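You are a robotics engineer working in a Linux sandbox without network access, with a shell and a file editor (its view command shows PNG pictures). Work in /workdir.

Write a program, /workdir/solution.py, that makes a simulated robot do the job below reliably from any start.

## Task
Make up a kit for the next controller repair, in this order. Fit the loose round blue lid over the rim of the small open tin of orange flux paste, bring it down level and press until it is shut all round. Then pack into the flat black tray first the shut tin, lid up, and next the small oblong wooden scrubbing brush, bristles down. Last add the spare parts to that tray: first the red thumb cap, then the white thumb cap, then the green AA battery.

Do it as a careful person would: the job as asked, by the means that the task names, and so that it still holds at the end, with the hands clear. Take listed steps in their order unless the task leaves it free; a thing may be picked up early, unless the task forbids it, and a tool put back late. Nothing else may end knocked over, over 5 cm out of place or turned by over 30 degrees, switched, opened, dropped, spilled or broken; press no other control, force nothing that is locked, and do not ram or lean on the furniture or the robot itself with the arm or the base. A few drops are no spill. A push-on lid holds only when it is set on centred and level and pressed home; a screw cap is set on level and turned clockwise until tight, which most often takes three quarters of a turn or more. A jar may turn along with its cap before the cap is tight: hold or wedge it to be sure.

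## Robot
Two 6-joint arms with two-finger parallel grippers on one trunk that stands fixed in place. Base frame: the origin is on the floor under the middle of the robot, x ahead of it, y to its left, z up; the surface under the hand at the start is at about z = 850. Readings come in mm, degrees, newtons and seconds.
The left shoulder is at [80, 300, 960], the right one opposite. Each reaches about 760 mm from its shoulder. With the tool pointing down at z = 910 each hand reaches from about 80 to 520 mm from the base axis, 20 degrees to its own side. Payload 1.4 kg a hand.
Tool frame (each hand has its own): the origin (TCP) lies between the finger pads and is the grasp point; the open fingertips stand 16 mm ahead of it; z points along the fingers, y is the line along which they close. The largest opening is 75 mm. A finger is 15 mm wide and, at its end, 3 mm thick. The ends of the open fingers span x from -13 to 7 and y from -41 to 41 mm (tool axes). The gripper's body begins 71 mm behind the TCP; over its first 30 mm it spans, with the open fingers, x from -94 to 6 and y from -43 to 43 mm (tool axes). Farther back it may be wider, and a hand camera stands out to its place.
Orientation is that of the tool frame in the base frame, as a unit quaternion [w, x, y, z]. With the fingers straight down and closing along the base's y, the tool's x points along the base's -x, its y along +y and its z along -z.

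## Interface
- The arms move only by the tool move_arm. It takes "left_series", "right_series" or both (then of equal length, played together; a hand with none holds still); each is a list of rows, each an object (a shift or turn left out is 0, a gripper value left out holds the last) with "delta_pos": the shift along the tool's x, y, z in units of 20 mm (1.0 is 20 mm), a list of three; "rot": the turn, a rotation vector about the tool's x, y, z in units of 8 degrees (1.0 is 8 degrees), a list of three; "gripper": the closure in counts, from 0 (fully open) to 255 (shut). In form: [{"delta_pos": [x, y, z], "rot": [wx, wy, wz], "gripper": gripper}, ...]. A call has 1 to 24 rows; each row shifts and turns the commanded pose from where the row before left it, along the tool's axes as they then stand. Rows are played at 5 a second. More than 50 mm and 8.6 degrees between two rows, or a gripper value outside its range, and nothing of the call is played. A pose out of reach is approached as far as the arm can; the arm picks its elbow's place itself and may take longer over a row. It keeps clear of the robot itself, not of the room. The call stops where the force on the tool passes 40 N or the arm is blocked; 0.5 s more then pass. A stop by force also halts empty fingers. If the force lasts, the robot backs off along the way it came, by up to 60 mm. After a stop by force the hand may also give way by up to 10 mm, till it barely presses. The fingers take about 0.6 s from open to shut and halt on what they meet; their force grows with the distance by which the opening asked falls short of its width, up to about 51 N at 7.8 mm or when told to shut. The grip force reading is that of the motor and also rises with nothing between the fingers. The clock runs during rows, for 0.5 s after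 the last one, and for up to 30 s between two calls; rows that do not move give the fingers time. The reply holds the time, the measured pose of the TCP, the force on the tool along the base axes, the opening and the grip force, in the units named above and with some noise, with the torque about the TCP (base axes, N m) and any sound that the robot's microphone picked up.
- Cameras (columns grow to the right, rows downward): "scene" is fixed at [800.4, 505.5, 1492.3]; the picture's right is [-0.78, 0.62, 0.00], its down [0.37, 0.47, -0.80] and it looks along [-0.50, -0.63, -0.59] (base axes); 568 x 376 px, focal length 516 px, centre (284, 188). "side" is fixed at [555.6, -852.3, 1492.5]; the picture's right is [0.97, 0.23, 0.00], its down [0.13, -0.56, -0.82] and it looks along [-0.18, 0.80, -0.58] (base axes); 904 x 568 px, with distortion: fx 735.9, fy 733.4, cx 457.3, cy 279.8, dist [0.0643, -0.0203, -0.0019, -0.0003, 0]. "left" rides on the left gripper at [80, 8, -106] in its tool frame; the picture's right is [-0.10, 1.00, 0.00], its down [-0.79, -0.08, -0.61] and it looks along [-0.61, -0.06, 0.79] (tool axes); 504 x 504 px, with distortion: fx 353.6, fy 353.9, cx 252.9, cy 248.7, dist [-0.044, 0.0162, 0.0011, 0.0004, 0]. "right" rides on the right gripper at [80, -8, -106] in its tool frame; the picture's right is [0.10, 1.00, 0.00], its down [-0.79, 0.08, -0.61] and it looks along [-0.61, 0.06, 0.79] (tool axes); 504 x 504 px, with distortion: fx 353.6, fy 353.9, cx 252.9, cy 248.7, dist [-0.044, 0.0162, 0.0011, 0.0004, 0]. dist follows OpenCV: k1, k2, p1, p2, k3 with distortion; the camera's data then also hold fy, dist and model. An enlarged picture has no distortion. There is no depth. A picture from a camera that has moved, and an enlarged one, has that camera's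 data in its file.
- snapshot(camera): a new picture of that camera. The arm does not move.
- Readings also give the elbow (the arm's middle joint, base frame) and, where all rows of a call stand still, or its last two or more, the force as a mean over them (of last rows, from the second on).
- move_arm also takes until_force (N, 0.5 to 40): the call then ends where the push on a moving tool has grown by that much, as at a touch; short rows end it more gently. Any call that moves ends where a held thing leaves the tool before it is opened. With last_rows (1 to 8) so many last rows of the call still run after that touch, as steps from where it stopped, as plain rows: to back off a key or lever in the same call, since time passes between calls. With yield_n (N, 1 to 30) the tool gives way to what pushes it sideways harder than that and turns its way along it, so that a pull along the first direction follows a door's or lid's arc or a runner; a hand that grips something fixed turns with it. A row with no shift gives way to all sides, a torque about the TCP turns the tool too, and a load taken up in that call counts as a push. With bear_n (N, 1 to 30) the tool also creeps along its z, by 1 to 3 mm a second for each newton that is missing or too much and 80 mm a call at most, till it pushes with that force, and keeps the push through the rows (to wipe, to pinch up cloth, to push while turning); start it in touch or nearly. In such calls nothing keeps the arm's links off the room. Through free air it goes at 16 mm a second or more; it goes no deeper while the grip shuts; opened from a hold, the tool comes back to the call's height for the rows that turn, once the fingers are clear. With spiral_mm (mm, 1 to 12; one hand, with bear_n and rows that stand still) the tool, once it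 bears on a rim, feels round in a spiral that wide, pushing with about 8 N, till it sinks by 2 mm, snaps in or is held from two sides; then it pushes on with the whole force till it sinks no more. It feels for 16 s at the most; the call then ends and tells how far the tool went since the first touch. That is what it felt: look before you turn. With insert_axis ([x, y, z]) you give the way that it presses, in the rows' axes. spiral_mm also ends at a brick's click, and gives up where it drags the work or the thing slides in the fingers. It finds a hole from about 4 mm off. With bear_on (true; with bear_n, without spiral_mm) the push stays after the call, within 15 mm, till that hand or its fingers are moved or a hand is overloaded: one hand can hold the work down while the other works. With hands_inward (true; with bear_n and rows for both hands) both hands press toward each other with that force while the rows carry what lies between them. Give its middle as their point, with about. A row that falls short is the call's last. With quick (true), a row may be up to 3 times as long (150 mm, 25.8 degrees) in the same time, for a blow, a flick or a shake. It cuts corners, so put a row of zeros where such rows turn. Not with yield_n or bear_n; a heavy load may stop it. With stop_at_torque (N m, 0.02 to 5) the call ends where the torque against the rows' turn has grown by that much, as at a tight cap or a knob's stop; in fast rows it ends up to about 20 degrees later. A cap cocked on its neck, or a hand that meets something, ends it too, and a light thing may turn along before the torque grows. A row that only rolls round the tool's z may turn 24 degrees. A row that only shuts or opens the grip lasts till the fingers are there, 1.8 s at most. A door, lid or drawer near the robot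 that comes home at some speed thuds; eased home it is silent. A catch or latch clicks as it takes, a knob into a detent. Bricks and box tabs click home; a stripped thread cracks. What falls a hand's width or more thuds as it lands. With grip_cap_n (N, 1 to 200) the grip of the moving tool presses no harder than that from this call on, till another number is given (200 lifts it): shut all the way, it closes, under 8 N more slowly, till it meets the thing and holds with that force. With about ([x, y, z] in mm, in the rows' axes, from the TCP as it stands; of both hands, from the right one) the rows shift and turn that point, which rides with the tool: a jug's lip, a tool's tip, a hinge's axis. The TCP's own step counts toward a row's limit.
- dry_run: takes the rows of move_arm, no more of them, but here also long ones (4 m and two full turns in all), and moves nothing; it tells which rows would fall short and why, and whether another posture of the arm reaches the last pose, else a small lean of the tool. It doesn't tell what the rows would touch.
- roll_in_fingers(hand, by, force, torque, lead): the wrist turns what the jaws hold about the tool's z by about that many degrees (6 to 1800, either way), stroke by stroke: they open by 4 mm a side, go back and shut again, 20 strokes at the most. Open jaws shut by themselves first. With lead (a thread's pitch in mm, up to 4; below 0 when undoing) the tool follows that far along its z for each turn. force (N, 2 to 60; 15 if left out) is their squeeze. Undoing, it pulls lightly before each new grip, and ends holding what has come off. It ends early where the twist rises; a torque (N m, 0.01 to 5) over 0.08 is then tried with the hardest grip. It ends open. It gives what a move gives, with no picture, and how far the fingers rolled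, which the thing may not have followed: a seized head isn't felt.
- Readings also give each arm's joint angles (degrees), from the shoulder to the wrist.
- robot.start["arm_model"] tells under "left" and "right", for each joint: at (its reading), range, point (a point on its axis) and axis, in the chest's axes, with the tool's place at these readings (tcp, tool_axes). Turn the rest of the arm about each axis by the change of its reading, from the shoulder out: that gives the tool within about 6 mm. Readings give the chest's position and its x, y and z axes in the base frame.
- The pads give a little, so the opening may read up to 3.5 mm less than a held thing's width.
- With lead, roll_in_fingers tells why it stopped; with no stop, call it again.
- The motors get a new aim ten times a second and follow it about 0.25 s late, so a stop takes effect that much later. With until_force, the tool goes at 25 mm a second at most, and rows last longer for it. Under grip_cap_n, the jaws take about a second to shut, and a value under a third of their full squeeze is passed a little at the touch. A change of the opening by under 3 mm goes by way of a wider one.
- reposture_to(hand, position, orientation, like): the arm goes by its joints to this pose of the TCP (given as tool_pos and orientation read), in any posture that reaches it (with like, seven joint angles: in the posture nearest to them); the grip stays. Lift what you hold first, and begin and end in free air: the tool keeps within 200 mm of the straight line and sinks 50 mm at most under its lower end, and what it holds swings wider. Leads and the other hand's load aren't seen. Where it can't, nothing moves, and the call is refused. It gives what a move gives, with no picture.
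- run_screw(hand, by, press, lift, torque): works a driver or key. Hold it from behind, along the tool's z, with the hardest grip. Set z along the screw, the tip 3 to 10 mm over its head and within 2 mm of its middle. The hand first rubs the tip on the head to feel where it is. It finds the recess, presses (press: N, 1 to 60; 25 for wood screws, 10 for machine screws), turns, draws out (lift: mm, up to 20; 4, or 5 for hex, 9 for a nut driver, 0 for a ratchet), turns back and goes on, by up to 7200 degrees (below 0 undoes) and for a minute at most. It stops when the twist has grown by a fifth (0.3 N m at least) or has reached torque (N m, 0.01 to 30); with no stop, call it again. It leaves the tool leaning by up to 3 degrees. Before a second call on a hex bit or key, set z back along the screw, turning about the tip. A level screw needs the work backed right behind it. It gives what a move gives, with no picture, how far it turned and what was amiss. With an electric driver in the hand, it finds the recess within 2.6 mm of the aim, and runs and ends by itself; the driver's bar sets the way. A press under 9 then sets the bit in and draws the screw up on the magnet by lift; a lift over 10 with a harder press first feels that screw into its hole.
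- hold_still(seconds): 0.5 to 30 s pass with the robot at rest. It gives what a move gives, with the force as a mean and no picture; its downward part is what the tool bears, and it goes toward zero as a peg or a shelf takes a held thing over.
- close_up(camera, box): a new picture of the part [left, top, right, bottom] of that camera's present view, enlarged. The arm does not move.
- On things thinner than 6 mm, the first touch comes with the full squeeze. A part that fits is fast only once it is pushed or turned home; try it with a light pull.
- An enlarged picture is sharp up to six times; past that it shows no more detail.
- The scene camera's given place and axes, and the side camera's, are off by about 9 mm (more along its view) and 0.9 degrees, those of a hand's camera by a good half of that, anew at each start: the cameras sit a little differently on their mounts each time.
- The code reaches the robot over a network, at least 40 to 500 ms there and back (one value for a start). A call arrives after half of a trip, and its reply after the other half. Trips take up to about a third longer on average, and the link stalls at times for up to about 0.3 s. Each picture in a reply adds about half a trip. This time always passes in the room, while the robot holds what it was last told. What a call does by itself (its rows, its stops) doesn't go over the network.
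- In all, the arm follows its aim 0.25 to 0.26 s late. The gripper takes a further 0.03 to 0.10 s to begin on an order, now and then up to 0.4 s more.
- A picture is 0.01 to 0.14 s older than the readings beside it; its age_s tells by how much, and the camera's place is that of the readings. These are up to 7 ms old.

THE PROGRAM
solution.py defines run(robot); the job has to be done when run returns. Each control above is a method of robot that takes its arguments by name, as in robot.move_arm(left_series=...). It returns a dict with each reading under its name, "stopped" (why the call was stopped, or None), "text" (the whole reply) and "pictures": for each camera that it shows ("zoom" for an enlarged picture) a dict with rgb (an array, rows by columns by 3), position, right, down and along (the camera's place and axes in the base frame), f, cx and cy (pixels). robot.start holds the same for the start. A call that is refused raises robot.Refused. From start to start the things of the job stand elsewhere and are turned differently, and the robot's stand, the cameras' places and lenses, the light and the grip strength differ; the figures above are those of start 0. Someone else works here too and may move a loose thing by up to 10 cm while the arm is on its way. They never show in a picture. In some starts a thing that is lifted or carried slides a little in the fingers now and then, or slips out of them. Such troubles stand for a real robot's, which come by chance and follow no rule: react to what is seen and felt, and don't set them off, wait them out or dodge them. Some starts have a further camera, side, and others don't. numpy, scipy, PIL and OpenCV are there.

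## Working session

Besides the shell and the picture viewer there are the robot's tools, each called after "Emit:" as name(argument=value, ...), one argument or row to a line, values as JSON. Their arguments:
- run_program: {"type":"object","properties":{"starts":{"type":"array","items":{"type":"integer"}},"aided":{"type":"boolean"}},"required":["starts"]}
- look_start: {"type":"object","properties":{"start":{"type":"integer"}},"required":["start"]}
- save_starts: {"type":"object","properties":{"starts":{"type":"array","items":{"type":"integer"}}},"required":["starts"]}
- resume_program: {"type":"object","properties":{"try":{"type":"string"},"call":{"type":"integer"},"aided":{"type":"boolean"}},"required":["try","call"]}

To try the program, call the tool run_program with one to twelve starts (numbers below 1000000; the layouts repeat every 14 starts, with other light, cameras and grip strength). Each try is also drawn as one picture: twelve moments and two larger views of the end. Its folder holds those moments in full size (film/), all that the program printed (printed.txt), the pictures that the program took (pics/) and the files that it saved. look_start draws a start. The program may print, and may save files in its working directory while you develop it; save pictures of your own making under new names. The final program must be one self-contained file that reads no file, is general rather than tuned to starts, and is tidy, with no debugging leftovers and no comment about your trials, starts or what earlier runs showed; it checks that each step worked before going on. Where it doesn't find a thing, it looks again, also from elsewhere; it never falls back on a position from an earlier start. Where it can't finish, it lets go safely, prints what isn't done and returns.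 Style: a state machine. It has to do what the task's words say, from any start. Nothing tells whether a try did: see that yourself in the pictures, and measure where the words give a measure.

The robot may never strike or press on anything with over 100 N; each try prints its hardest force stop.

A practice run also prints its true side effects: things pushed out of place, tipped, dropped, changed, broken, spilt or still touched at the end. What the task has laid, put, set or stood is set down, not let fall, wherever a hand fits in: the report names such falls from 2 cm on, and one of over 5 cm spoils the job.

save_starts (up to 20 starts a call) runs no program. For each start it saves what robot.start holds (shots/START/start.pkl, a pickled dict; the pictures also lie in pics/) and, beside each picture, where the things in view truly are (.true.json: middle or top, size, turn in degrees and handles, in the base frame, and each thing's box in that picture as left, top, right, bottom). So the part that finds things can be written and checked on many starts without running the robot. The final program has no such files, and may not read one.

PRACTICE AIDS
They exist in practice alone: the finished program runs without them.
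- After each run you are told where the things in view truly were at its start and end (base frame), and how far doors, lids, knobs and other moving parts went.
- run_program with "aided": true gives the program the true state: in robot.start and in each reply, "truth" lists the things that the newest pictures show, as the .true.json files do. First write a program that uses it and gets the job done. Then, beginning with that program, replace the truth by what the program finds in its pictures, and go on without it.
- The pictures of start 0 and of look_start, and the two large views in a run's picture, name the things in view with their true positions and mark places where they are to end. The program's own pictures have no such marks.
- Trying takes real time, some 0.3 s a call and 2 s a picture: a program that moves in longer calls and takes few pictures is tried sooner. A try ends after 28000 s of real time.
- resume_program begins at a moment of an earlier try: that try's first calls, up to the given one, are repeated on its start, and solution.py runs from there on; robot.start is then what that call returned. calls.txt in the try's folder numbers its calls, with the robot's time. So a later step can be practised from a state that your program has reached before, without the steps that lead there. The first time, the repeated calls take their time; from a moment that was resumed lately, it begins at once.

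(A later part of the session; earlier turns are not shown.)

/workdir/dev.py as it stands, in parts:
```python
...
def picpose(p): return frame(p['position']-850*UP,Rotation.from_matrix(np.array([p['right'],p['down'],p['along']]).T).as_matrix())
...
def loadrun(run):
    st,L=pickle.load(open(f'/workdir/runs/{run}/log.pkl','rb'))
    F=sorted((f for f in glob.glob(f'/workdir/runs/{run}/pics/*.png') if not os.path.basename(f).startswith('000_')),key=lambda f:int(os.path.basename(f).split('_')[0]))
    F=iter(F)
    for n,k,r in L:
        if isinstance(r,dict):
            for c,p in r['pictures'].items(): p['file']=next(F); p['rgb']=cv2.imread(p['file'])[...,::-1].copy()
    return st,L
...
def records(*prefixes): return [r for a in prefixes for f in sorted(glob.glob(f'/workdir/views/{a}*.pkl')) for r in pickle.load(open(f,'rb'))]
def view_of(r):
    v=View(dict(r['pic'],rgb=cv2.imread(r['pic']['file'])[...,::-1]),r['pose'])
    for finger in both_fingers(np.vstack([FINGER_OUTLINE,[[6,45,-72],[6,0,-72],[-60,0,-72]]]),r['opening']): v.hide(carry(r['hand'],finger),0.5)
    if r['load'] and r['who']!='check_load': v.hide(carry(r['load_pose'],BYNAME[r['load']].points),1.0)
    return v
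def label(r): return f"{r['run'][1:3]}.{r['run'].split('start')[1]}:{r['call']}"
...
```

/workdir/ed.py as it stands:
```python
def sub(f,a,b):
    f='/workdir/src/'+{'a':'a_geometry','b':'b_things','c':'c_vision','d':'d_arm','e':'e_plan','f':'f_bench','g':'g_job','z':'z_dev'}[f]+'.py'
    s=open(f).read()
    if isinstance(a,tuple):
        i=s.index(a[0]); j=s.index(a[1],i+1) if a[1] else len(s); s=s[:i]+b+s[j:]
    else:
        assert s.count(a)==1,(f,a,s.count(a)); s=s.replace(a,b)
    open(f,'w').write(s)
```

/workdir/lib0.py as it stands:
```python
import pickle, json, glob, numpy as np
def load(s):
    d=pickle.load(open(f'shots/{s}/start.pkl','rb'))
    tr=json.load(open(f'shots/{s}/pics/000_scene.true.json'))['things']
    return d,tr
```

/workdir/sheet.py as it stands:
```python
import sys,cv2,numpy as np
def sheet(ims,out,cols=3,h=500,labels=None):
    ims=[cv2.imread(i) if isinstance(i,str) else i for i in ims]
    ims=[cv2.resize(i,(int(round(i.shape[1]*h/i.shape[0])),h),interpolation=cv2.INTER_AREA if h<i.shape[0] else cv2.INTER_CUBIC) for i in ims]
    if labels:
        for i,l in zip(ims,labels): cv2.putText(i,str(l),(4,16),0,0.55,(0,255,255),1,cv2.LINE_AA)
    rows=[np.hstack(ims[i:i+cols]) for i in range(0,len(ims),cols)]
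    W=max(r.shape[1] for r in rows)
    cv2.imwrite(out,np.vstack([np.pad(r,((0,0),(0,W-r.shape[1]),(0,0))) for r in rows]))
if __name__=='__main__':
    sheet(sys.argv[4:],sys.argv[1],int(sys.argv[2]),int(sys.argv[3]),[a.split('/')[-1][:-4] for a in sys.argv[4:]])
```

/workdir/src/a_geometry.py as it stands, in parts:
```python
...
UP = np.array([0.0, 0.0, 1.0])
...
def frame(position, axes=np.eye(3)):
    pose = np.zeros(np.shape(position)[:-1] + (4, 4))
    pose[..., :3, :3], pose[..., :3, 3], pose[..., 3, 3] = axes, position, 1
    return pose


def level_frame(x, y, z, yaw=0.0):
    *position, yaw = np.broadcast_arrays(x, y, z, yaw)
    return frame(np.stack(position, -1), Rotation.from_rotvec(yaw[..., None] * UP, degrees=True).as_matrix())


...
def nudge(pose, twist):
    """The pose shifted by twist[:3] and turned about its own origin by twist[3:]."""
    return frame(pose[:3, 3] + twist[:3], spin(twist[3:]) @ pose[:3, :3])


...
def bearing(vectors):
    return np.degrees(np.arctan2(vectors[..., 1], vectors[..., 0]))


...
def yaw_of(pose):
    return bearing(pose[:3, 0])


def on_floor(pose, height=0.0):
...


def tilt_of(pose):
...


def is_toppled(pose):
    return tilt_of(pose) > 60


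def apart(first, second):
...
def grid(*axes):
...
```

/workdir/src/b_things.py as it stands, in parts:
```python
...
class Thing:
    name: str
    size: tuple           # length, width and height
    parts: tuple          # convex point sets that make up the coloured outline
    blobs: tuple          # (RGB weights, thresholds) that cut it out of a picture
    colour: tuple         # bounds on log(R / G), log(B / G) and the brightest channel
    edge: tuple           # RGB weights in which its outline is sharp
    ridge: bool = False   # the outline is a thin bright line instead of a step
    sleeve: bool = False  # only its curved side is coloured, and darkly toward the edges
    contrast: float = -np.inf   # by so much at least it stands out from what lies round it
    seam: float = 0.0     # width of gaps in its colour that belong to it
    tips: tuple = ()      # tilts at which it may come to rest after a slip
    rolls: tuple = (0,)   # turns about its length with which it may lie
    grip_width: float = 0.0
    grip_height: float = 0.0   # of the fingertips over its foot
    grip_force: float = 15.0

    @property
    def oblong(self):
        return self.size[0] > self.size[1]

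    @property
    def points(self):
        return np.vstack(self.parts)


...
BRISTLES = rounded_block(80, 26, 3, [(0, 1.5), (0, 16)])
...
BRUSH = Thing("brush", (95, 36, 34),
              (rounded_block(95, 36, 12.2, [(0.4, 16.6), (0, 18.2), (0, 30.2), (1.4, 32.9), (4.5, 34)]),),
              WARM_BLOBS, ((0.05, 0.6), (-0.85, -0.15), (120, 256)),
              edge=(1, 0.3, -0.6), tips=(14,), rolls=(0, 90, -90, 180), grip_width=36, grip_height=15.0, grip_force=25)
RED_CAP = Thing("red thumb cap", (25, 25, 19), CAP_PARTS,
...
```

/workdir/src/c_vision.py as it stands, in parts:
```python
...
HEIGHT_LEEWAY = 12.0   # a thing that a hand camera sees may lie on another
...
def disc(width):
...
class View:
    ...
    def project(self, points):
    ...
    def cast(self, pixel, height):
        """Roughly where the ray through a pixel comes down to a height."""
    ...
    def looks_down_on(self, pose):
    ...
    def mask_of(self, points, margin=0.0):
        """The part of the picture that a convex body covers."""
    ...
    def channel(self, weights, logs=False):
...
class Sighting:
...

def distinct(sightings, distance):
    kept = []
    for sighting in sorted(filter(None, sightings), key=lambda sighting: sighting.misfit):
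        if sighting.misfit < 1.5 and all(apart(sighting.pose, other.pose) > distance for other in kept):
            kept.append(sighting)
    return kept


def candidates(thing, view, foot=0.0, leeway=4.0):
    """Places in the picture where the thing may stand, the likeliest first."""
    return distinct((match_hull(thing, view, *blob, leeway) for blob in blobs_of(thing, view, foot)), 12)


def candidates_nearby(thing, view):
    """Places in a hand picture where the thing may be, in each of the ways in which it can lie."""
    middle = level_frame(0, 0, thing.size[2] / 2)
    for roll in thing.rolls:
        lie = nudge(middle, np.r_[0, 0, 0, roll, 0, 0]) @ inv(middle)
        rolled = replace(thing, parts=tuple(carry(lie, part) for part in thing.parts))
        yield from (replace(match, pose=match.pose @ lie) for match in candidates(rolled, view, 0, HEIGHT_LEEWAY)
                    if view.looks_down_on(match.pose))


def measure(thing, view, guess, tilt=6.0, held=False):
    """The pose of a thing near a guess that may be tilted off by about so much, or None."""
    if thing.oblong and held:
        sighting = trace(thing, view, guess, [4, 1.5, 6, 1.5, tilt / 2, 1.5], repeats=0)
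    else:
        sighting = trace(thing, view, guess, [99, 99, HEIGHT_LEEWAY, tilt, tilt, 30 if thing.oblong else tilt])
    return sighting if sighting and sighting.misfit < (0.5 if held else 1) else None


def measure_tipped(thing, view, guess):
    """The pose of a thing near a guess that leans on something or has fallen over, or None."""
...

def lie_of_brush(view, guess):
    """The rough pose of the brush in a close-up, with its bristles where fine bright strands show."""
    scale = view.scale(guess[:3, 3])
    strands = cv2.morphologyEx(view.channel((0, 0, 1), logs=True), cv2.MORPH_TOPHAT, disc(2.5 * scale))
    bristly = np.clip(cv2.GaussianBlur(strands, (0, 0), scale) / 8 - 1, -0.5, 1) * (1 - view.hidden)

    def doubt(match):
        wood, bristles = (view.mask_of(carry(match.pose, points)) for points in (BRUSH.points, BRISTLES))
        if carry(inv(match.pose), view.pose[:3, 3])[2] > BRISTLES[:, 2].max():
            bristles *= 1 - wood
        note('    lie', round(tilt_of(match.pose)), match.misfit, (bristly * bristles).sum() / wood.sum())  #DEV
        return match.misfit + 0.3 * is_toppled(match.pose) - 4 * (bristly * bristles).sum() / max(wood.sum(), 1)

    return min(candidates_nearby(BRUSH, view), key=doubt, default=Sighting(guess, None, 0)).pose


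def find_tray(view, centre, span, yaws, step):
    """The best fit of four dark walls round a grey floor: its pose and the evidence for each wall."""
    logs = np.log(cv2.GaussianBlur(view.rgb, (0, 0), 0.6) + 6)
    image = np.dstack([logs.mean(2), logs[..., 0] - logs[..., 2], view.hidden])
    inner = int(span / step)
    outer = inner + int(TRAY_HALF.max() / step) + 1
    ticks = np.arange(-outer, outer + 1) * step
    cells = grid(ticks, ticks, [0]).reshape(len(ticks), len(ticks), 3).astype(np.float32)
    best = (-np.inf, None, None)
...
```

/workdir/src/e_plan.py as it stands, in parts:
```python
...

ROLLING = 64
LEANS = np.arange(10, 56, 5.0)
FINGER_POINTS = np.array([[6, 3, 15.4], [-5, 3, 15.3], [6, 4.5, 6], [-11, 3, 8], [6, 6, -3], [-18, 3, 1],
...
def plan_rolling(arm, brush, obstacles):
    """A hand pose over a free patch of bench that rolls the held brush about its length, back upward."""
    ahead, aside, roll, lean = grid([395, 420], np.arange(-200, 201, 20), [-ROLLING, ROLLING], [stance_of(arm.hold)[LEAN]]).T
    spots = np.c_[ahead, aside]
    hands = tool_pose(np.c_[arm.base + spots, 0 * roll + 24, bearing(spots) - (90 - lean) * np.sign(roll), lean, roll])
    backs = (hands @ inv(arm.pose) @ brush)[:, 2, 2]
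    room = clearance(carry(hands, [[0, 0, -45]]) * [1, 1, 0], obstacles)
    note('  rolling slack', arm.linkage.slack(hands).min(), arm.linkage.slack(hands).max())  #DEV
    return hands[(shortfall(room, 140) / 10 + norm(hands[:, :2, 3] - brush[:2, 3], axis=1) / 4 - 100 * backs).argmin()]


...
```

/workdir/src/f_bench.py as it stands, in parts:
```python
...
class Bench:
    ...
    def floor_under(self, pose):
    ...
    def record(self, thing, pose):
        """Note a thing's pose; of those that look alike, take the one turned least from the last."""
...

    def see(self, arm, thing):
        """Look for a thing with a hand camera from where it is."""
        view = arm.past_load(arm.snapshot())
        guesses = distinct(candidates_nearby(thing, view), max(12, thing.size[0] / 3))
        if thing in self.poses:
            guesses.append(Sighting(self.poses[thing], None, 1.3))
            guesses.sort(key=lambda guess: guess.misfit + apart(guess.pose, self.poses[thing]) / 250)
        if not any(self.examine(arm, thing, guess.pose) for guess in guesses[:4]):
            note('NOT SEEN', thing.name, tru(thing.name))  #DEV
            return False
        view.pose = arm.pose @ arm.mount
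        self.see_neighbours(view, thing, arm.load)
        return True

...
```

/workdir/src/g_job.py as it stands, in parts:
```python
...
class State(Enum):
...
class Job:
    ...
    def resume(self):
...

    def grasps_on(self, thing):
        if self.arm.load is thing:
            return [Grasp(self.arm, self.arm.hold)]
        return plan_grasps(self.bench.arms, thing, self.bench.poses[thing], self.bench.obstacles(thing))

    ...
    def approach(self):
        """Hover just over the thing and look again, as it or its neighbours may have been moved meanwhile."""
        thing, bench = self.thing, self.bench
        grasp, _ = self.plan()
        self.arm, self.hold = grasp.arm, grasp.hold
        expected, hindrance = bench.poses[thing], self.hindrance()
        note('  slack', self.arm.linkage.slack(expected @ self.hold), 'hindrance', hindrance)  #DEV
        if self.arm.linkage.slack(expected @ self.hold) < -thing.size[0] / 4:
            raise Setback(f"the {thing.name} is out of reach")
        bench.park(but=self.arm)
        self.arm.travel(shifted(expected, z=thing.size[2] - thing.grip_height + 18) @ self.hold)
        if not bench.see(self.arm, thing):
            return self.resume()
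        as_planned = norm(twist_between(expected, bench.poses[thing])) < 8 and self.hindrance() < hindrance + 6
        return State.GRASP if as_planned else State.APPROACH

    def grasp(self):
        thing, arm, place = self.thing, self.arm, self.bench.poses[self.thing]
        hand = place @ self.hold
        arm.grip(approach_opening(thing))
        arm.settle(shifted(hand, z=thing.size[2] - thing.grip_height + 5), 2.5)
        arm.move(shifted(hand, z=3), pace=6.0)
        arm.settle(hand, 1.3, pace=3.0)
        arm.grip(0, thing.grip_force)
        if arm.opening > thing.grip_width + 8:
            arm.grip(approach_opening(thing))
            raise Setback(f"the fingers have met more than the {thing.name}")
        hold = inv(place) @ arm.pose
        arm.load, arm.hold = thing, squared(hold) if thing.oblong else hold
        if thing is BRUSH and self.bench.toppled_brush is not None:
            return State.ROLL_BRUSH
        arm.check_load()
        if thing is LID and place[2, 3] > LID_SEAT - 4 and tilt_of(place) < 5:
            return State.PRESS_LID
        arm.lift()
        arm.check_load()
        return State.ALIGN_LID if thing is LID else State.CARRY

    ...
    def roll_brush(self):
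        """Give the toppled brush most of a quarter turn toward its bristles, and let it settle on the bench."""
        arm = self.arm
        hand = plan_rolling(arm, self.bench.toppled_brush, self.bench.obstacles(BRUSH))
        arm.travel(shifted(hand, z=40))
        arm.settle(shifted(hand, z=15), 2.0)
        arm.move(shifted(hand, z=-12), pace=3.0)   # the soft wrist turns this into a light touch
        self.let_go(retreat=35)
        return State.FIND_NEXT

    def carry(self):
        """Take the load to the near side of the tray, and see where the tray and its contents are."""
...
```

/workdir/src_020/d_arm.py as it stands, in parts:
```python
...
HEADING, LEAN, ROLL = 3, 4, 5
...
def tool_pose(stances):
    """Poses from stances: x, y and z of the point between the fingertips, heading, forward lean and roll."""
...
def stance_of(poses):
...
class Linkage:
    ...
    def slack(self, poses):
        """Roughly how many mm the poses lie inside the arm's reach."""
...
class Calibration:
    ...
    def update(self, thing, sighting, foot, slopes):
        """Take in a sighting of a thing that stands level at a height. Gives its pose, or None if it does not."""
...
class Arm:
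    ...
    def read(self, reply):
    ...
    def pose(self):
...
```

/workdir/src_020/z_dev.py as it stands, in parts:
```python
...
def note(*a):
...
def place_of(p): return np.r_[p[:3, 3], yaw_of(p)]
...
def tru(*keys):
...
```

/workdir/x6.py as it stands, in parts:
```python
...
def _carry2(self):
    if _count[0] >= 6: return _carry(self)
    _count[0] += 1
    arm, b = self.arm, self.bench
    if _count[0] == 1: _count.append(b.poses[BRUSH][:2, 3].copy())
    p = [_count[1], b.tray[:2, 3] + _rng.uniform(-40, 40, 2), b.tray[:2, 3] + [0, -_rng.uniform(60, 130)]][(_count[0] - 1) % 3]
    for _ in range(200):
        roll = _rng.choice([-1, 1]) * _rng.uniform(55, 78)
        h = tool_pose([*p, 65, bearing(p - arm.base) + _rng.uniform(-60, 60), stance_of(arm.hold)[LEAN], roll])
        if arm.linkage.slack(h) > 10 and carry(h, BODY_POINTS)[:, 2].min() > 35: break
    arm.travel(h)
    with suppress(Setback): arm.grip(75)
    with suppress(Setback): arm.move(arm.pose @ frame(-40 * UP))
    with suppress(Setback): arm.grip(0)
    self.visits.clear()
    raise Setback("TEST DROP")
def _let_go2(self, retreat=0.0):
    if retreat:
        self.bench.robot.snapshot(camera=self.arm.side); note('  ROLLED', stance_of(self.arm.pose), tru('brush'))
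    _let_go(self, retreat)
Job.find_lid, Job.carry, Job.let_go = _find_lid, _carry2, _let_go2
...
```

View /workdir/v/a.png

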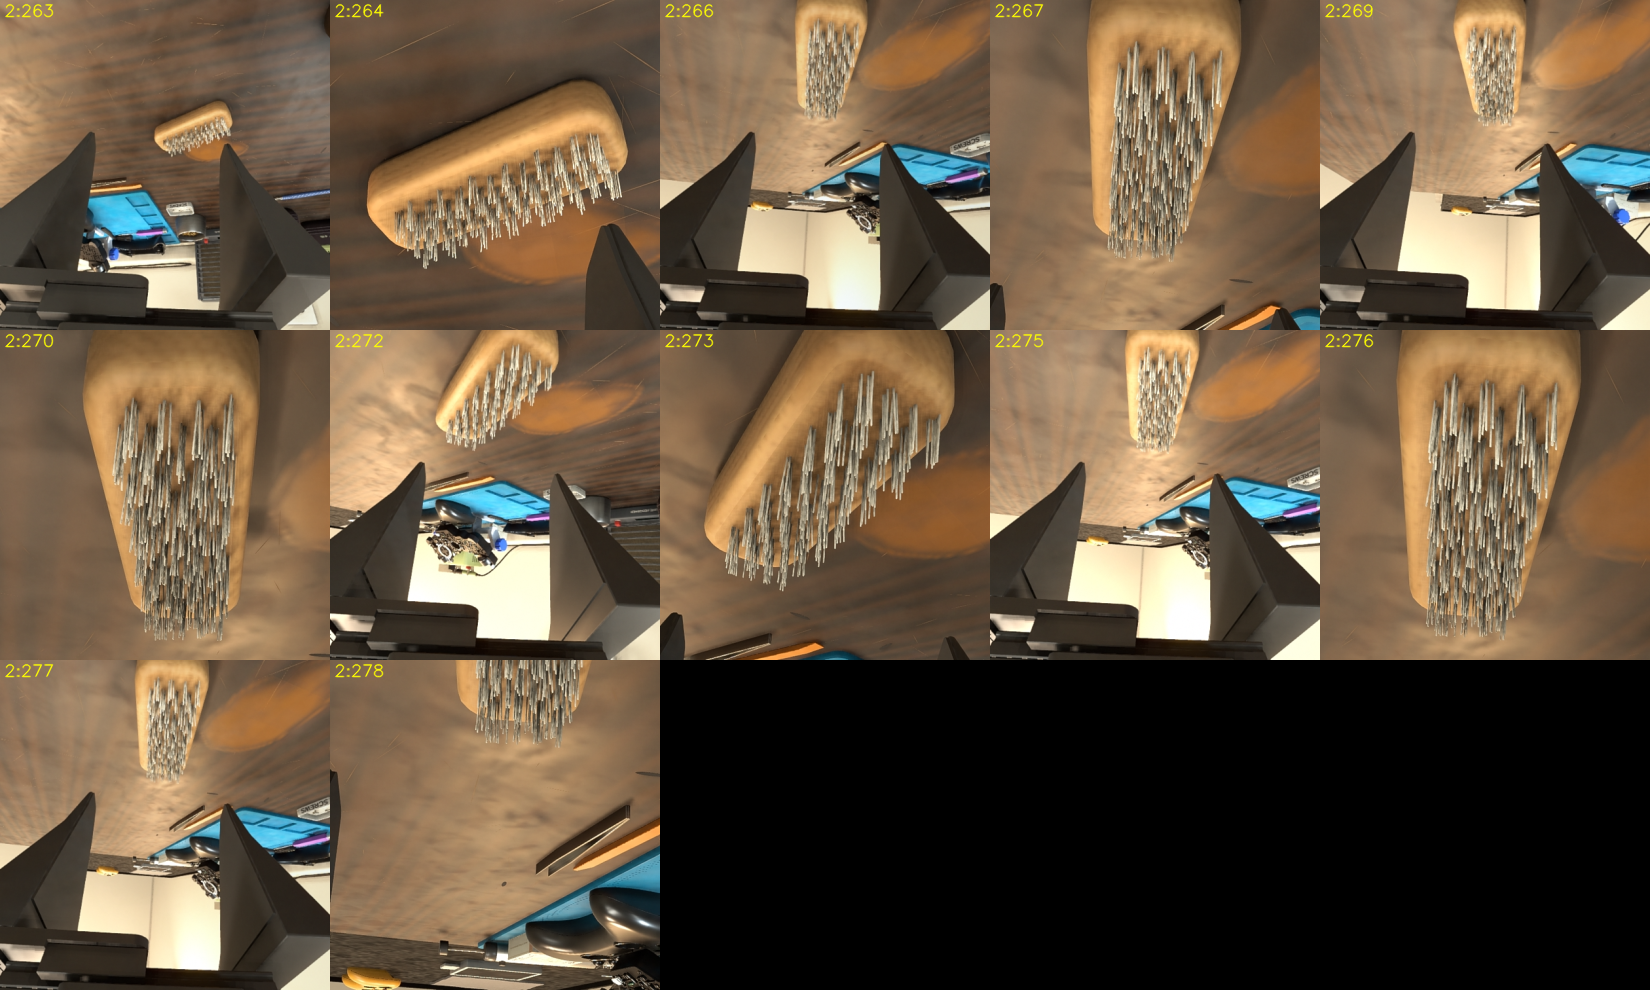

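```bash
cd /workdir && diff src_020/f_bench.py src/f_bench.py; cat > e45.py <<'E'
# labelled set of brush close-ups from aided runs 022..026 (raw camera poses)
from dev import *
import re
out=[]
for d in sorted(glob.glob('runs/02[02-6]_*')):
    run=os.path.basename(d)
    if not os.path.exists(d+'/notes.txt'): continue
    st,L=loadrun(run); state=None; seen=set()
    for l in open(d+'/notes.txt'):
        m=re.match(r'\[(\d+)\] (.*)',l)
        if not m: continue
        i=int(m[1])
        if m[2].startswith('=='): state=m[2].split()[1]
        if re.match(r'\s*(seen TOPPLED brush|seen brush|examine failed brush)',m[2]) and i not in seen and L[i-1][0]=='close_up':
            seen.add(i); r=L[i-1][2]; p=r['pictures']['zoom']; side=L[i-1][1]['camera']
            t=[t for t in r.get('truth',[]) if t['name']=='board brush']
            j=i-1
            while L[j][0]!='snapshot': j-=1
            s=L[j][2]['pictures'][side]
            k=j
            while f'{side}_tool_pos' not in L[k][2]: k-=1
            rr=L[k][2]
            hand=frame(np.array(rr[f'{side}_tool_pos'])-850*UP,Rotation.from_quat(np.roll(rr[f'{side}_orientation'],-1)).as_matrix())
            strip=lambda p:{a:b for a,b in p.items() if a!='rgb'}
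            out.append(dict(run=run,call=i,state=state,pic=strip(p),snap=strip(s),pose=picpose(p),hand=hand,opening=rr[f'{side}_grip_width'],load=None,who='examine',truth=t[0] if t else None,first=(j==i-2)))
pickle.dump(out,open('v/brushset.pkl','wb'))
print(len(out),Counter((r['state'],r['truth'] and round((r['truth'].get('tilt') or 0)/90)) for r in out)); print(out[-1]['truth'])
E
python3 e45.py
```

```text
12a13
>         self.toppled_brush = None   # the full pose of the brush while it is not on its bristles
107a109,117
>         if thing is BRUSH:
>             guess = lie_of_brush(view, guess)
>             self.toppled_brush = guess if is_toppled(guess) else None
>             if is_toppled(guess):
>                 middle = view.cast(view.project(carry(guess, 17 * UP)), self.floor_under(guess) + 17.5)
>                 self.record(BRUSH, level_frame(*middle - 11 * UP, yaw_of(guess)))
>                 self.askew.add(BRUSH)
>                 note('seen TOPPLED brush', middle, yaw_of(guess), guess[:3, 2], tru('brush'))  #DEV
>                 return True
128c138
<         guesses = [match for match in candidates(thing, view, 0, HEIGHT_LEEWAY) if view.looks_down_on(match.pose)]
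---
>         guesses = distinct(candidates_nearby(thing, view), max(12, thing.size[0] / 3))
445 Counter({('APPROACH', 1): 95, ('APPROACH', 2): 87, ('APPROACH', 0): 74, ('FIND_NEXT', 0): 67, ('FIND_NEXT', 2): 60, ('FIND_NEXT', 1): 55, ('INSPECT', 0): 6, ('INSPECT', 1): 1})
{'name': 'board brush', 'centre': [489.0, -493.0, 868.0], 'size': [95.0, 36.0, 34.0], 'yaw': -86.0, 'tilt': 90, 'foot_top_z': [850.0, 886.0], 'n': 203}
```

```bash
cd /workdir && cat > e46.py <<'E'
from e41 import *
import dev
from multiprocessing import Pool
def one(r):
    v=view_of(r); t=r['truth']
    if 'brush' in (t or {}): t=t['brush']; guess=r['guess']; snapmis=0
    else:
        s=view_of(dict(r,pic=r['snap']))
        mid=level_frame(*v.cast(v.extent/2,25))
        c=[m for m in candidates(BRUSH,s,0,12) if s.looks_down_on(m.pose) and apart(m.pose,mid)<50]
        guess=c[0].pose if c else on_floor(mid); snapmis=c[0].misfit if c else 9
    scale = v.scale(guess[:3, 3])
    strands = cv2.morphologyEx(v.channel((0, 0, 1), logs=True), cv2.MORPH_TOPHAT, disc(2.5 * scale))
    bristly = np.clip(cv2.GaussianBlur(strands, (0, 0), scale) / 8 - 1, -0.5, 1) * (1 - v.hidden)
    def evid(pose):
        wood, bristles = (v.mask_of(carry(pose, points)) for points in (BRUSH.points, BRISTLES))
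        if carry(inv(pose), v.pose[:3, 3])[2] > BRISTLES[:, 2].max(): bristles *= 1 - wood
        return (bristly * bristles).sum() / max(wood.sum(),1)
    C=[(m.pose,m.misfit,evid(m.pose)) for m in candidates_nearby(BRUSH,v)]
    there=t is not None and norm(guess[:2,3]-t['centre'][:2])<50
    return dict(label=label(r),state=r['state'],cls=round((t.get('tilt') or 0)/90) if there else -1,tilt=t and t.get('tilt'),truth=t,guess=guess,gev=evid(guess),snapmis=snapmis,C=C,camz=v.pose[2,3],file=r['pic']['file'])
if __name__=='__main__':
    R=pickle.load(open('v/brushset.pkl','rb'))+[r for r in records('01') if r['who']=='examine' and r['thing']=='brush']
    with Pool(2) as p: O=p.map(one,R)
    pickle.dump(O,open('v/brushout.pkl','wb'))
E
time python3 e46.py
cat > e47.py <<'E'
from dev import *
O=pickle.load(open('v/brushout.pkl','rb'))
def classify(o,prior,w,default):
    c=[(m+prior*is_toppled(p)-w*e,p) for p,m,e in o['C']]+[(default-w*o['gev'],o['guess'])]
    return min(c,key=lambda c:c[0])[1]
for prior,w,default in [(0.3,4,9),(0.3,4,1.1),(0.3,4,0.9),(0.3,4,0.7),(0.2,4,0.9),(0.3,6,0.9),(0.4,8,0.9),(0.3,8,0.7),(0.1,4,0.7)]:
    T=Counter(('A' if o['state']=='APPROACH' else 'F',o['cls'],round(tilt_of(classify(o,prior,w,default))/90)) for o in O)
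    print(prior,w,default,' '.join(f'{k[0]}{k[1]}>{k[2]}:{n}' for k,n in sorted(T.items())))
print('no snapshot candidate',Counter((o['state'],o['cls']) for o in O if o['snapmis']>8))
E
python3 e47.py
```

```text
0.3 4 9 A-1>0:8 A-1>1:6 A-1>2:2 A0>0:119 A1>0:3 A1>1:87 A2>0:7 A2>1:3 A2>2:69 F-1>0:8 F0>0:192 F1>0:8 F1>1:48 F2>0:1 F2>1:3 F2>2:51
0.3 4 1.1 A-1>0:11 A-1>1:5 A0>0:119 A1>0:3 A1>1:87 A2>0:8 A2>1:3 A2>2:68 F-1>0:8 F0>0:192 F1>0:8 F1>1:48 F2>0:1 F2>1:3 F2>2:51
0.3 4 0.9 A-1>0:11 A-1>1:5 A0>0:119 A1>0:4 A1>1:86 A2>0:8 A2>1:3 A2>2:68 F-1>0:8 F0>0:192 F1>0:8 F1>1:48 F2>0:1 F2>1:3 F2>2:51
0.3 4 0.7 A-1>0:12 A-1>1:4 A0>0:119 A1>0:6 A1>1:84 A2>0:9 A2>1:3 A2>2:67 F-1>0:8 F0>0:192 F1>0:11 F1>1:45 F2>0:6 F2>1:1 F2>2:48
0.2 4 0.9 A-1>0:10 A-1>1:6 A0>0:118 A0>1:1 A1>0:3 A1>1:87 A2>0:8 A2>1:3 A2>2:68 F-1>0:8 F0>0:192 F1>0:5 F1>1:51 F2>0:1 F2>1:3 F2>2:51
0.3 6 0.9 A-1>0:11 A-1>1:5 A0>0:118 A0>1:1 A1>0:3 A1>1:87 A2>0:7 A2>1:3 A2>2:69 F-1>0:8 F0>0:192 F1>0:5 F1>1:51 F2>0:1 F2>1:1 F2>2:53
0.4 8 0.9 A-1>0:11 A-1>1:5 A0>0:118 A0>1:1 A1>0:3 A1>1:87 A2>0:7 A2>1:3 A2>2:69 F-1>0:8 F0>0:192 F1>0:5 F1>1:51 F2>0:1 F2>1:1 F2>2:53
0.3 8 0.7 A-1>0:11 A-1>1:5 A0>0:118 A0>1:1 A1>0:4 A1>1:86 A2>0:7 A2>1:3 A2>2:69 F-1>0:8 F0>0:192 F1>0:6 F1>1:50 F2>1:1 F2>2:54
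0.1 4 0.7 A-1>0:11 A-1>1:5 A0>0:118 A0>1:1 A1>0:3 A1>1:87 A2>0:8 A2>1:3 A2>2:68 F-1>0:8 F0>0:192 F1>0:5 F1>1:51 F2>1:3 F2>2:52
no snapshot candidate Counter({('APPROACH', 2): 30, ('APPROACH', -1): 9, ('APPROACH', 1): 6, ('FIND_NEXT', -1): 5, ('FIND_NEXT', 0): 4, ('FIND_NEXT', 2): 3, ('APPROACH', 0): 1})
real	1m22.952s
user	2m36.867s
sys	0m2.626s
```

```bash
cd /workdir && cat > e48.py <<'E'
from dev import *
O=pickle.load(open('v/brushout.pkl','rb'))
w=6
def margin(o):
    up=min([m-w*e for p,m,e in o['C'] if not is_toppled(p)]+[0.9-w*o['gev']]); dn=min([m-w*e for p,m,e in o['C'] if is_toppled(p)],default=9)
    return dn-up
ims=[];lab=[]
for st in 'FA':
  for cls in (0,1,2,-1):
    S=sorted((o for o in O if o['cls']==cls and (o['state']=='APPROACH')==(st=='A')),key=margin,reverse=cls>0)
    print(st,cls,len(S),[round(float(margin(o)),2) for o in S[:14]])
    if st=='F' and cls in(0,1) or st=='A' and cls in (0,-1):
        for o in S[:9 if cls==1 else 3 if cls==0 else 6]:
            ims.append(cv2.imread(o['file'])); lab.append(f"{o['label']} {st}{cls} {margin(o):.2f}")
            print('   ',o['label'],o['tilt'],[f'{tilt_of(p):.0f} {m:.2f}/{e:.2f}' for p,m,e in sorted(o['C'],key=lambda c:c[1]-w*c[2])[:4]])
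sheet(ims,'v/a.png',7,240,lab)
E
python3 e48.py
```

```text
F 0 192 [-0.02, 0.07, 0.2, 0.24, 0.25, 0.27, 0.29, 0.32, 0.33, 0.35, 0.37, 0.39, 0.4, 0.41]
    22.0:64 0 ['90 0.30/-0.08', '0 0.39/-0.07', '90 0.29/-0.38', '180 0.45/-0.37']
    24.5:102 9 ['0 0.25/-0.09', '90 0.64/-0.04', '90 1.05/-0.03', '0 0.92/-0.11']
    20.37:137 0 ['0 0.82/-0.03', '90 0.59/-0.10', '90 0.63/-0.35', '180 0.64/-0.35']
F 1 56 [3.91, 0.15, -0.01, -0.14, -0.2, -0.32, -0.46, -0.46, -0.53, -0.55, -0.59, -0.61, -0.67, -0.68]
    20.13:318 90 ['0 1.00/0.23', '180 1.15/-0.35']
    26.3:151 77 ['0 0.15/-0.04', '90 0.23/-0.05', '180 0.16/-0.32', '90 0.26/-0.39']
    26.4:48 77 ['90 0.36/-0.00', '0 0.34/-0.01', '180 0.30/-0.25', '90 0.43/-0.38']
    25.3:85 77 ['90 0.26/-0.00', '0 0.15/-0.04', '180 0.17/-0.29', '90 0.29/-0.39']
    26.3:235 77 ['90 0.30/0.02', '0 0.21/-0.03', '90 1.34/-0.02', '180 0.25/-0.26']
    26.4:131 77 ['90 0.29/0.03', '0 0.31/-0.02', '180 0.22/-0.24', '90 0.33/-0.39']
    26.5:130 77 ['90 0.22/0.04', '0 0.23/-0.03', '90 1.39/-0.03', '180 0.25/-0.23']
    24.4:76 90 ['90 0.46/-0.03', '0 0.91/-0.03', '90 1.03/-0.10', '180 0.66/-0.18']
    26.5:197 90 ['90 0.29/0.04', '0 0.40/-0.03', '180 0.39/-0.23', '90 0.26/-0.39']
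F 2 55 [-0.26, -0.57, -0.57, -0.73, -0.76, -0.78, -0.8, -0.86, -0.86, -0.87, -0.91, -0.91, -0.93, -1.0]
F -1 8 [-0.06, 0.28, 0.62, 7.59, 7.63, 7.79, 7.94, 8.06]
A 0 119 [-0.42, -0.21, 0.15, 0.17, 0.43, 0.66, 0.68, 0.74, 0.81, 0.83, 0.92, 1.04, 1.06, 1.06]
    18.29:90 0 ['90 0.45/-0.01', '0 0.39/-0.09', '90 0.95/-0.02', '0 1.19/-0.00']
    17.22:124 0 ['90 0.63/-0.01', '0 0.37/-0.09', '0 0.77/-0.21', '180 0.47/-0.29']
    20.8:138 0 ['0 0.20/-0.08', '90 0.75/-0.01', '90 1.23/-0.00', '180 0.29/-0.29']
A 1 90 [7.45, 0.14, -0.2, -0.37, -0.39, -0.61, -0.64, -0.81, -0.82, -0.83, -0.93, -0.96, -0.97, -1.04]
A 2 79 [8.3, 8.15, 7.73, 7.53, 0.96, 0.92, 0.86, -0.35, -0.78, -0.87, -0.95, -1.0, -1.02, -1.07]
A -1 16 [-3.07, -2.95, -1.26, -1.04, -0.38, -0.22, 0.22, 1.58, 2.22, 2.7, 6.51, 6.86, 7.21, 7.62]
    20.7:312 90 ['90 0.56/0.42', '180 0.90/-0.00', '180 1.28/-0.00']
    24.5:407 90 ['90 0.37/0.35', '90 0.39/0.35', '90 0.66/0.28', '0 1.43/-0.02']
    20.7:219 77 ['90 0.83/0.10', '90 0.89/0.09', '90 0.73/-0.01', '90 0.81/-0.10']
    20.7:260 90 ['90 0.38/0.09', '0 1.10/-0.10', '90 0.37/-0.24', '180 0.91/-0.17']
    20.7:256 90 ['90 0.93/-0.04', '90 0.50/-0.12', '90 0.80/-0.17', '180 0.99/-0.27']
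    24.2:271 180 ['90 0.97/-0.06', '0 1.40/-0.03', '90 0.98/-0.22']
```

View /workdir/v/a.png

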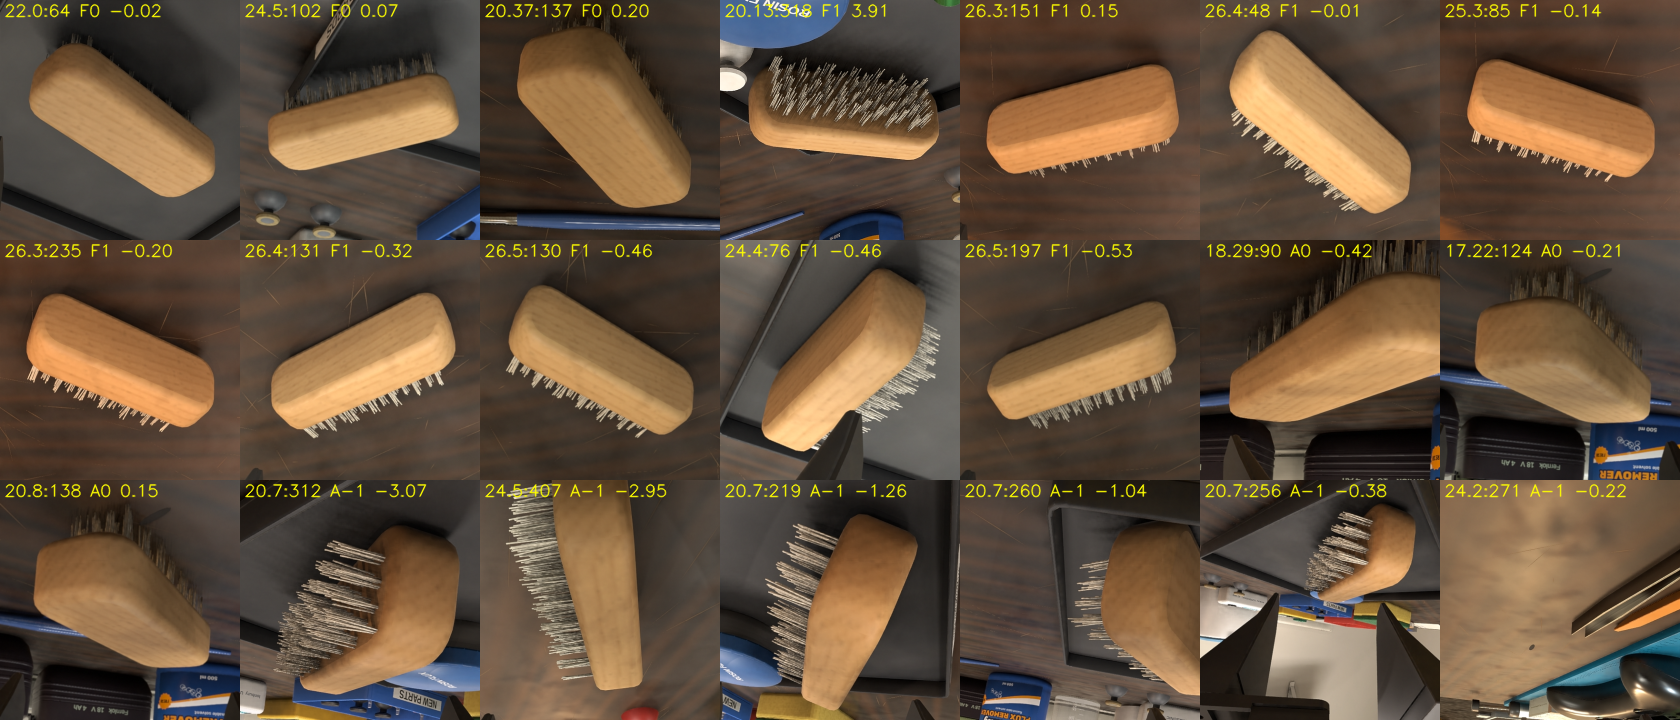

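```bash
cd /workdir && sed -i 's|return (bristly \* bristles).sum() / max(wood.sum(),1)|return np.array([(bristly * bristles).sum(),(np.maximum(bristly,0) * bristles).sum(),((bristly>0.5) * bristles).sum(),bristles.sum()]) / max(wood.sum(),1)|' e46.py && python3 e46.py && cat > e48.py <<'E'
from dev import *
O=pickle.load(open('v/brushout.pkl','rb'))
for k in (1,2):
 for st in 'FA':
  for cls in (0,1,2,-1):
    S=[o for o in O if o['cls']==cls and (o['state']=='APPROACH')==(st=='A')]
    if cls<=0: x=sorted((max([e[k] for p,m,e in o['C'] if is_toppled(p)],default=0) for o in S),reverse=True)
    else: x=sorted(min([(m-6*e[0],e[k]) for p,m,e in o['C'] if is_toppled(p)],default=(0,-1))[1] for o in S)
    print(k,st,cls,len(S),np.round(np.float64(x[:12]),3).tolist())
    if cls==0: print('    upright evid',np.round(np.float64(sorted((o['gev'][k] for o in S),reverse=True)[:8]),3).tolist())
def classify(o,prior,w,default,gate):
    c=[(m+prior*is_toppled(p)-w*e[0],p) for p,m,e in o['C'] if not is_toppled(p) or e[1]>gate]+[(default-w*o['gev'][0],o['guess'])]
    return min(c,key=lambda c:c[0])[1]
def classify2(o,limit,w,gate):
    c=[(m-w*e[0],p) for p,m,e in o['C'] if is_toppled(p) and e[1]>gate]+[(limit,o['guess'])]
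    return min(c,key=lambda c:c[0])[1]
for f,a in [(classify,(0,6,.9,.01)),(classify,(0,6,.9,.005)),(classify2,(1,6,.005)),(classify2,(1,4,.005)),(classify2,(1.2,4,.005)),(classify2,(1.5,6,.005)),(classify2,(1,4,.01))]:
    T=Counter(('A' if o['state']=='APPROACH' else 'F',o['cls'],round(tilt_of(f(o,*a))/90)) for o in O)
    print(f.__name__,a,' '.join(f'{k[0]}{k[1]}>{k[2]}:{n}' for k,n in sorted(T.items())))
E
python3 e48.py
```

```text
1 F 0 192 [0.092, 0.076, 0.069, 0.069, 0.068, 0.06, 0.06, 0.056, 0.054, 0.053, 0.052, 0.048]
    upright evid [0.108, 0.098, 0.097, 0.097, 0.094, 0.094, 0.085, 0.085]
1 F 1 56 [0.001, 0.028, 0.053, 0.069, 0.076, 0.08, 0.087, 0.091, 0.096, 0.112, 0.123, 0.125]
1 F 2 55 [0.076, 0.153, 0.213, 0.215, 0.219, 0.228, 0.233, 0.237, 0.238, 0.245, 0.246, 0.248]
1 F -1 8 [0.066, 0.0, 0.0, 0.0, 0.0, 0.0, 0.0, 0.0]
1 A 0 119 [0.081, 0.065, 0.062, 0.058, 0.051, 0.045, 0.041, 0.039, 0.034, 0.031, 0.031, 0.031]
    upright evid [0.187, 0.167, 0.165, 0.156, 0.155, 0.143, 0.126, 0.125]
1 A 1 90 [-1.0, 0.056, 0.07, 0.091, 0.125, 0.137, 0.145, 0.15, 0.166, 0.174, 0.19, 0.19]
1 A 2 79 [-1.0, -1.0, -1.0, -1.0, 0.0, 0.0, 0.0, 0.234, 0.273, 0.279, 0.307, 0.329]
1 A -1 16 [0.495, 0.388, 0.266, 0.112, 0.067, 0.011, 0.008, 0.0, 0.0, 0.0, 0.0, 0.0]
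2 F 0 192 [0.093, 0.075, 0.069, 0.068, 0.067, 0.061, 0.058, 0.056, 0.052, 0.051, 0.051, 0.047]
    upright evid [0.106, 0.099, 0.096, 0.095, 0.094, 0.093, 0.085, 0.083]
2 F 1 56 [0.001, 0.027, 0.052, 0.065, 0.076, 0.078, 0.085, 0.09, 0.096, 0.113, 0.123, 0.125]
2 F 2 55 [0.077, 0.143, 0.205, 0.206, 0.208, 0.218, 0.222, 0.234, 0.236, 0.239, 0.243, 0.248]
2 F -1 8 [0.064, 0.0, 0.0, 0.0, 0.0, 0.0, 0.0, 0.0]
2 A 0 119 [0.081, 0.065, 0.062, 0.058, 0.051, 0.045, 0.038, 0.038, 0.033, 0.032, 0.031, 0.031]
    upright evid [0.187, 0.168, 0.165, 0.156, 0.155, 0.148, 0.128, 0.127]
2 A 1 90 [-1.0, 0.056, 0.069, 0.072, 0.125, 0.13, 0.137, 0.151, 0.163, 0.17, 0.181, 0.187]
2 A 2 79 [-1.0, -1.0, -1.0, -1.0, 0.0, 0.0, 0.0, 0.236, 0.274, 0.28, 0.317, 0.335]
2 A -1 16 [0.495, 0.407, 0.268, 0.108, 0.051, 0.01, 0.004, 0.0, 0.0, 0.0, 0.0, 0.0]
classify (0, 6, 0.9, 0.01) A-1>0:11 A-1>1:5 A0>0:119 A1>0:2 A1>1:88 A2>0:7 A2>1:3 A2>2:69 F-1>0:8 F0>0:192 F1>0:2 F1>1:54 F2>1:1 F2>2:54
classify (0, 6, 0.9, 0.005) A-1>0:10 A-1>1:6 A0>0:119 A1>0:2 A1>1:88 A2>0:7 A2>1:3 A2>2:69 F-1>0:8 F0>0:192 F1>0:2 F1>1:54 F2>1:1 F2>2:54
classify2 (1, 6, 0.005) A-1>0:12 A-1>1:4 A0>0:118 A0>1:1 A1>0:2 A1>1:88 A2>0:7 A2>1:3 A2>2:69 F-1>0:8 F0>0:192 F1>0:1 F1>1:55 F2>1:1 F2>2:54
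classify2 (1, 4, 0.005) A-1>0:11 A-1>1:5 A0>0:117 A0>1:1 A0>2:1 A1>0:2 A1>1:88 A2>0:7 A2>1:3 A2>2:69 F-1>0:8 F0>0:192 F1>0:1 F1>1:55 F2>1:3 F2>2:52
classify2 (1.2, 4, 0.005) A-1>0:11 A-1>1:5 A0>0:103 A0>1:1 A0>2:15 A1>0:1 A1>1:89 A2>0:7 A2>1:3 A2>2:69 F-1>0:8 F0>0:190 F0>1:2 F1>0:1 F1>1:55 F2>1:3 F2>2:52
classify2 (1.5, 6, 0.005) A-1>0:10 A-1>1:6 A0>0:112 A0>1:4 A0>2:3 A1>0:1 A1>1:89 A2>0:7 A2>1:3 A2>2:69 F-1>0:8 F0>0:192 F1>0:1 F1>1:55 F2>1:1 F2>2:54
classify2 (1, 4, 0.01) A-1>0:11 A-1>1:5 A0>0:118 A0>2:1 A1>0:2 A1>1:88 A2>0:7 A2>1:3 A2>2:69 F-1>0:8 F0>0:192 F1>0:1 F1>1:55 F2>1:3 F2>2:52
```

```bash
cd /workdir && sed -n '/^def candidates/,/^def measure(/p' src_020/c_vision.py && python3 - <<'E'
from ed import sub
old=open('src_020/c_vision.py').read()
sub('c',('def distinct','def measure('),old[old.index('def candidates'):old.index('def measure(')]+'''def candidates_nearby(thing, view):
    return [match for match in candidates(thing, view, 0, HEIGHT_LEEWAY) if view.looks_down_on(match.pose)]


''')
sub('c',('def lie_of_brush','def find_tray'),'''def find_toppled_brush(view, guess):
    """The brush's rough pose if its bristles show, as fine bright strands, elsewhere than under it; else None."""
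    scale = view.scale(guess[:3, 3])
    strands = cv2.morphologyEx(view.channel((0, 0, 1), logs=True), cv2.MORPH_TOPHAT, disc(2.5 * scale))
    bristly = np.clip(cv2.GaussianBlur(strands, (0, 0), scale) / 8 - 1, -0.5, 1) * (1 - view.hidden)

    def doubt(match):
        wood, bristles = (view.mask_of(carry(match.pose, points)) for points in (BRUSH.points, BRISTLES))
        if carry(inv(match.pose), view.pose[:3, 3])[2] > BRISTLES[:, 2].max():
            bristles *= 1 - wood
        evidence = bristly * bristles / max(wood.sum(), 1)
        return is_toppled(match.pose) and evidence.clip(0).sum() < 0.01, match.misfit - 6 * evidence.sum()

    matches, middle = [Sighting(guess, None, 0.9)], frame(BRUSH.middle)
    for roll in (0, 90, -90, 180):
        lie = nudge(middle, np.r_[0, 0, 0, roll, 0, 0]) @ inv(middle)
        rolled = replace(BRUSH, parts=(carry(lie, BRUSH.points),))
        matches += [replace(match, pose=match.pose @ lie) for match in candidates_nearby(rolled, view)]
    pose = min(matches, key=doubt).pose
    return pose if is_toppled(pose) else None


''')
sub('b','    rolls: tuple = (0,)   # turns about its length with which it may lie\n','')
sub('b',' rolls=(0, 90, -90, 180),','')
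sub('b','''    @property
    def points(self):''','''    @property
    def middle(self):
        return self.size[2] / 2 * UP

    @property
    def points(self):''')
sub('f','distinct(candidates_nearby(thing, view), max(12, thing.size[0] / 3))','candidates_nearby(thing, view)')
sub('f',('        if thing is BRUSH:','    def see(self'),'''        if thing is BRUSH:
            self.toppled_brush = lie = find_toppled_brush(view, guess)
            if lie is not None:
                middle = view.cast(view.project(carry(lie, BRUSH.middle)), self.floor_under(lie) + BRUSH.middle[2])
                self.record(BRUSH, level_frame(*middle - 10.5 * UP, yaw_of(lie)))
                self.askew.add(BRUSH)
                note('seen TOPPLED brush', middle, yaw_of(lie), lie[:3, 2], tru('brush'))  #DEV
                return True
        sighting = measure(thing, view, guess) or measure_tipped(thing, view, guess)
        if not sighting:
            note('  examine failed', thing.name, place_of(guess), tru(thing.name))  #DEV
            return False
        if is_toppled(sighting.pose):
            middle = carry(sighting.pose, thing.middle)
            pose, askew = level_frame(*middle - 14 * UP), middle[2] > 24
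            note('  TOPPLED', middle)  #DEV
        else:
            slopes = arm.linkage.slopes(arm.pose, sighting.pose)
            level = arm.calibration.update(thing, sighting, self.floor_under(sighting.pose), slopes)
            pose, askew = (sighting.pose, True) if level is None else (level, False)
        self.record(thing, pose)
        self.askew = self.askew | {thing} if askew else self.askew - {thing}
        note('seen', thing.name, place_of(self.poses[thing]), f'ASKEW {tilt_of(pose):.0f}' * int(askew), tru(thing.name))  #DEV
        return True

''')
sub('e','ROLLING = 64\n','')
sub('e',('    ahead, aside, roll, lean','    backs ='),'''    ahead, aside, roll, lean = grid([395, 420], np.arange(-200, 201, 20), [-61, 61], [stance_of(arm.hold)[LEAN]]).T
    spots = np.c_[ahead, aside]
    hands = tool_pose(np.c_[arm.base + spots, 0 * roll + 24, bearing(spots) - (90 - lean) * np.sign(roll), lean, roll])
''')
sub('e',"    note('  rolling slack', arm.linkage.slack(hands).min(), arm.linkage.slack(hands).max())  #DEV\n",'')
sub('g','''        if not bench.see(self.arm, thing):
            return self.resume()
        as_planned''','''        if self.needs_rolling():   # from so close its bristles would hide its outline
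            return State.GRASP
        if not bench.see(self.arm, thing):
            return self.resume()
        as_planned''')
sub('g','''        if thing is BRUSH and self.bench.toppled_brush is not None:
''','''        if self.needs_rolling():
''')
sub('g','''    def grasps_on(self''','''    def needs_rolling(self):
        return self.thing is BRUSH and self.bench.toppled_brush is not None

    def grasps_on(self''')
sub('g','"""Give the toppled brush most of a quarter turn toward its bristles, and let it settle on the bench."""','"""Turn the toppled brush toward its bristles, rest its edge on the bench, and let it settle a side further."""')
E
sed -i 's/    _let_go(self, retreat)/    _let_go(self, retreat)\n    if retreat: self.bench.robot.snapshot(camera=self.arm.side); note("  LIFT", tru("brush"))/' x6.py
sed -i "s/    p = \[_count\[1\], b.tray.*/    p = [_count[1], b.tray[:2, 3] + _rng.uniform(-40, 40, 2), b.tray[:2, 3] + [0, -_rng.uniform(60, 130)]][(_count[0] - 1) % 3]/; s/    arm.travel(h)/    arm.travel(shifted(tool_pose([*p, 100, *stance_of(h)[3:5], 0]))); arm.move(shifted(h, z=35)); arm.move(h)/" x6.py
./build.sh exp x6.py; cp -r src src_026
```

```text
def candidates(thing, view, foot=0.0, leeway=4.0):
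    """Places in the picture where the thing may stand, the likeliest first."""
    matches = (match_hull(thing, view, *blob, leeway) for blob in blobs_of(thing, view, foot))
    distinct = []
    for match in sorted(filter(None, matches), key=lambda match: match.misfit):
        if match.misfit < 1.5 and all(apart(match.pose, other.pose) > 12 for other in distinct):
            distinct.append(match)
    return distinct


def measure(thing, view, guess, tilt=6.0, held=False):
1592 solution.py
```

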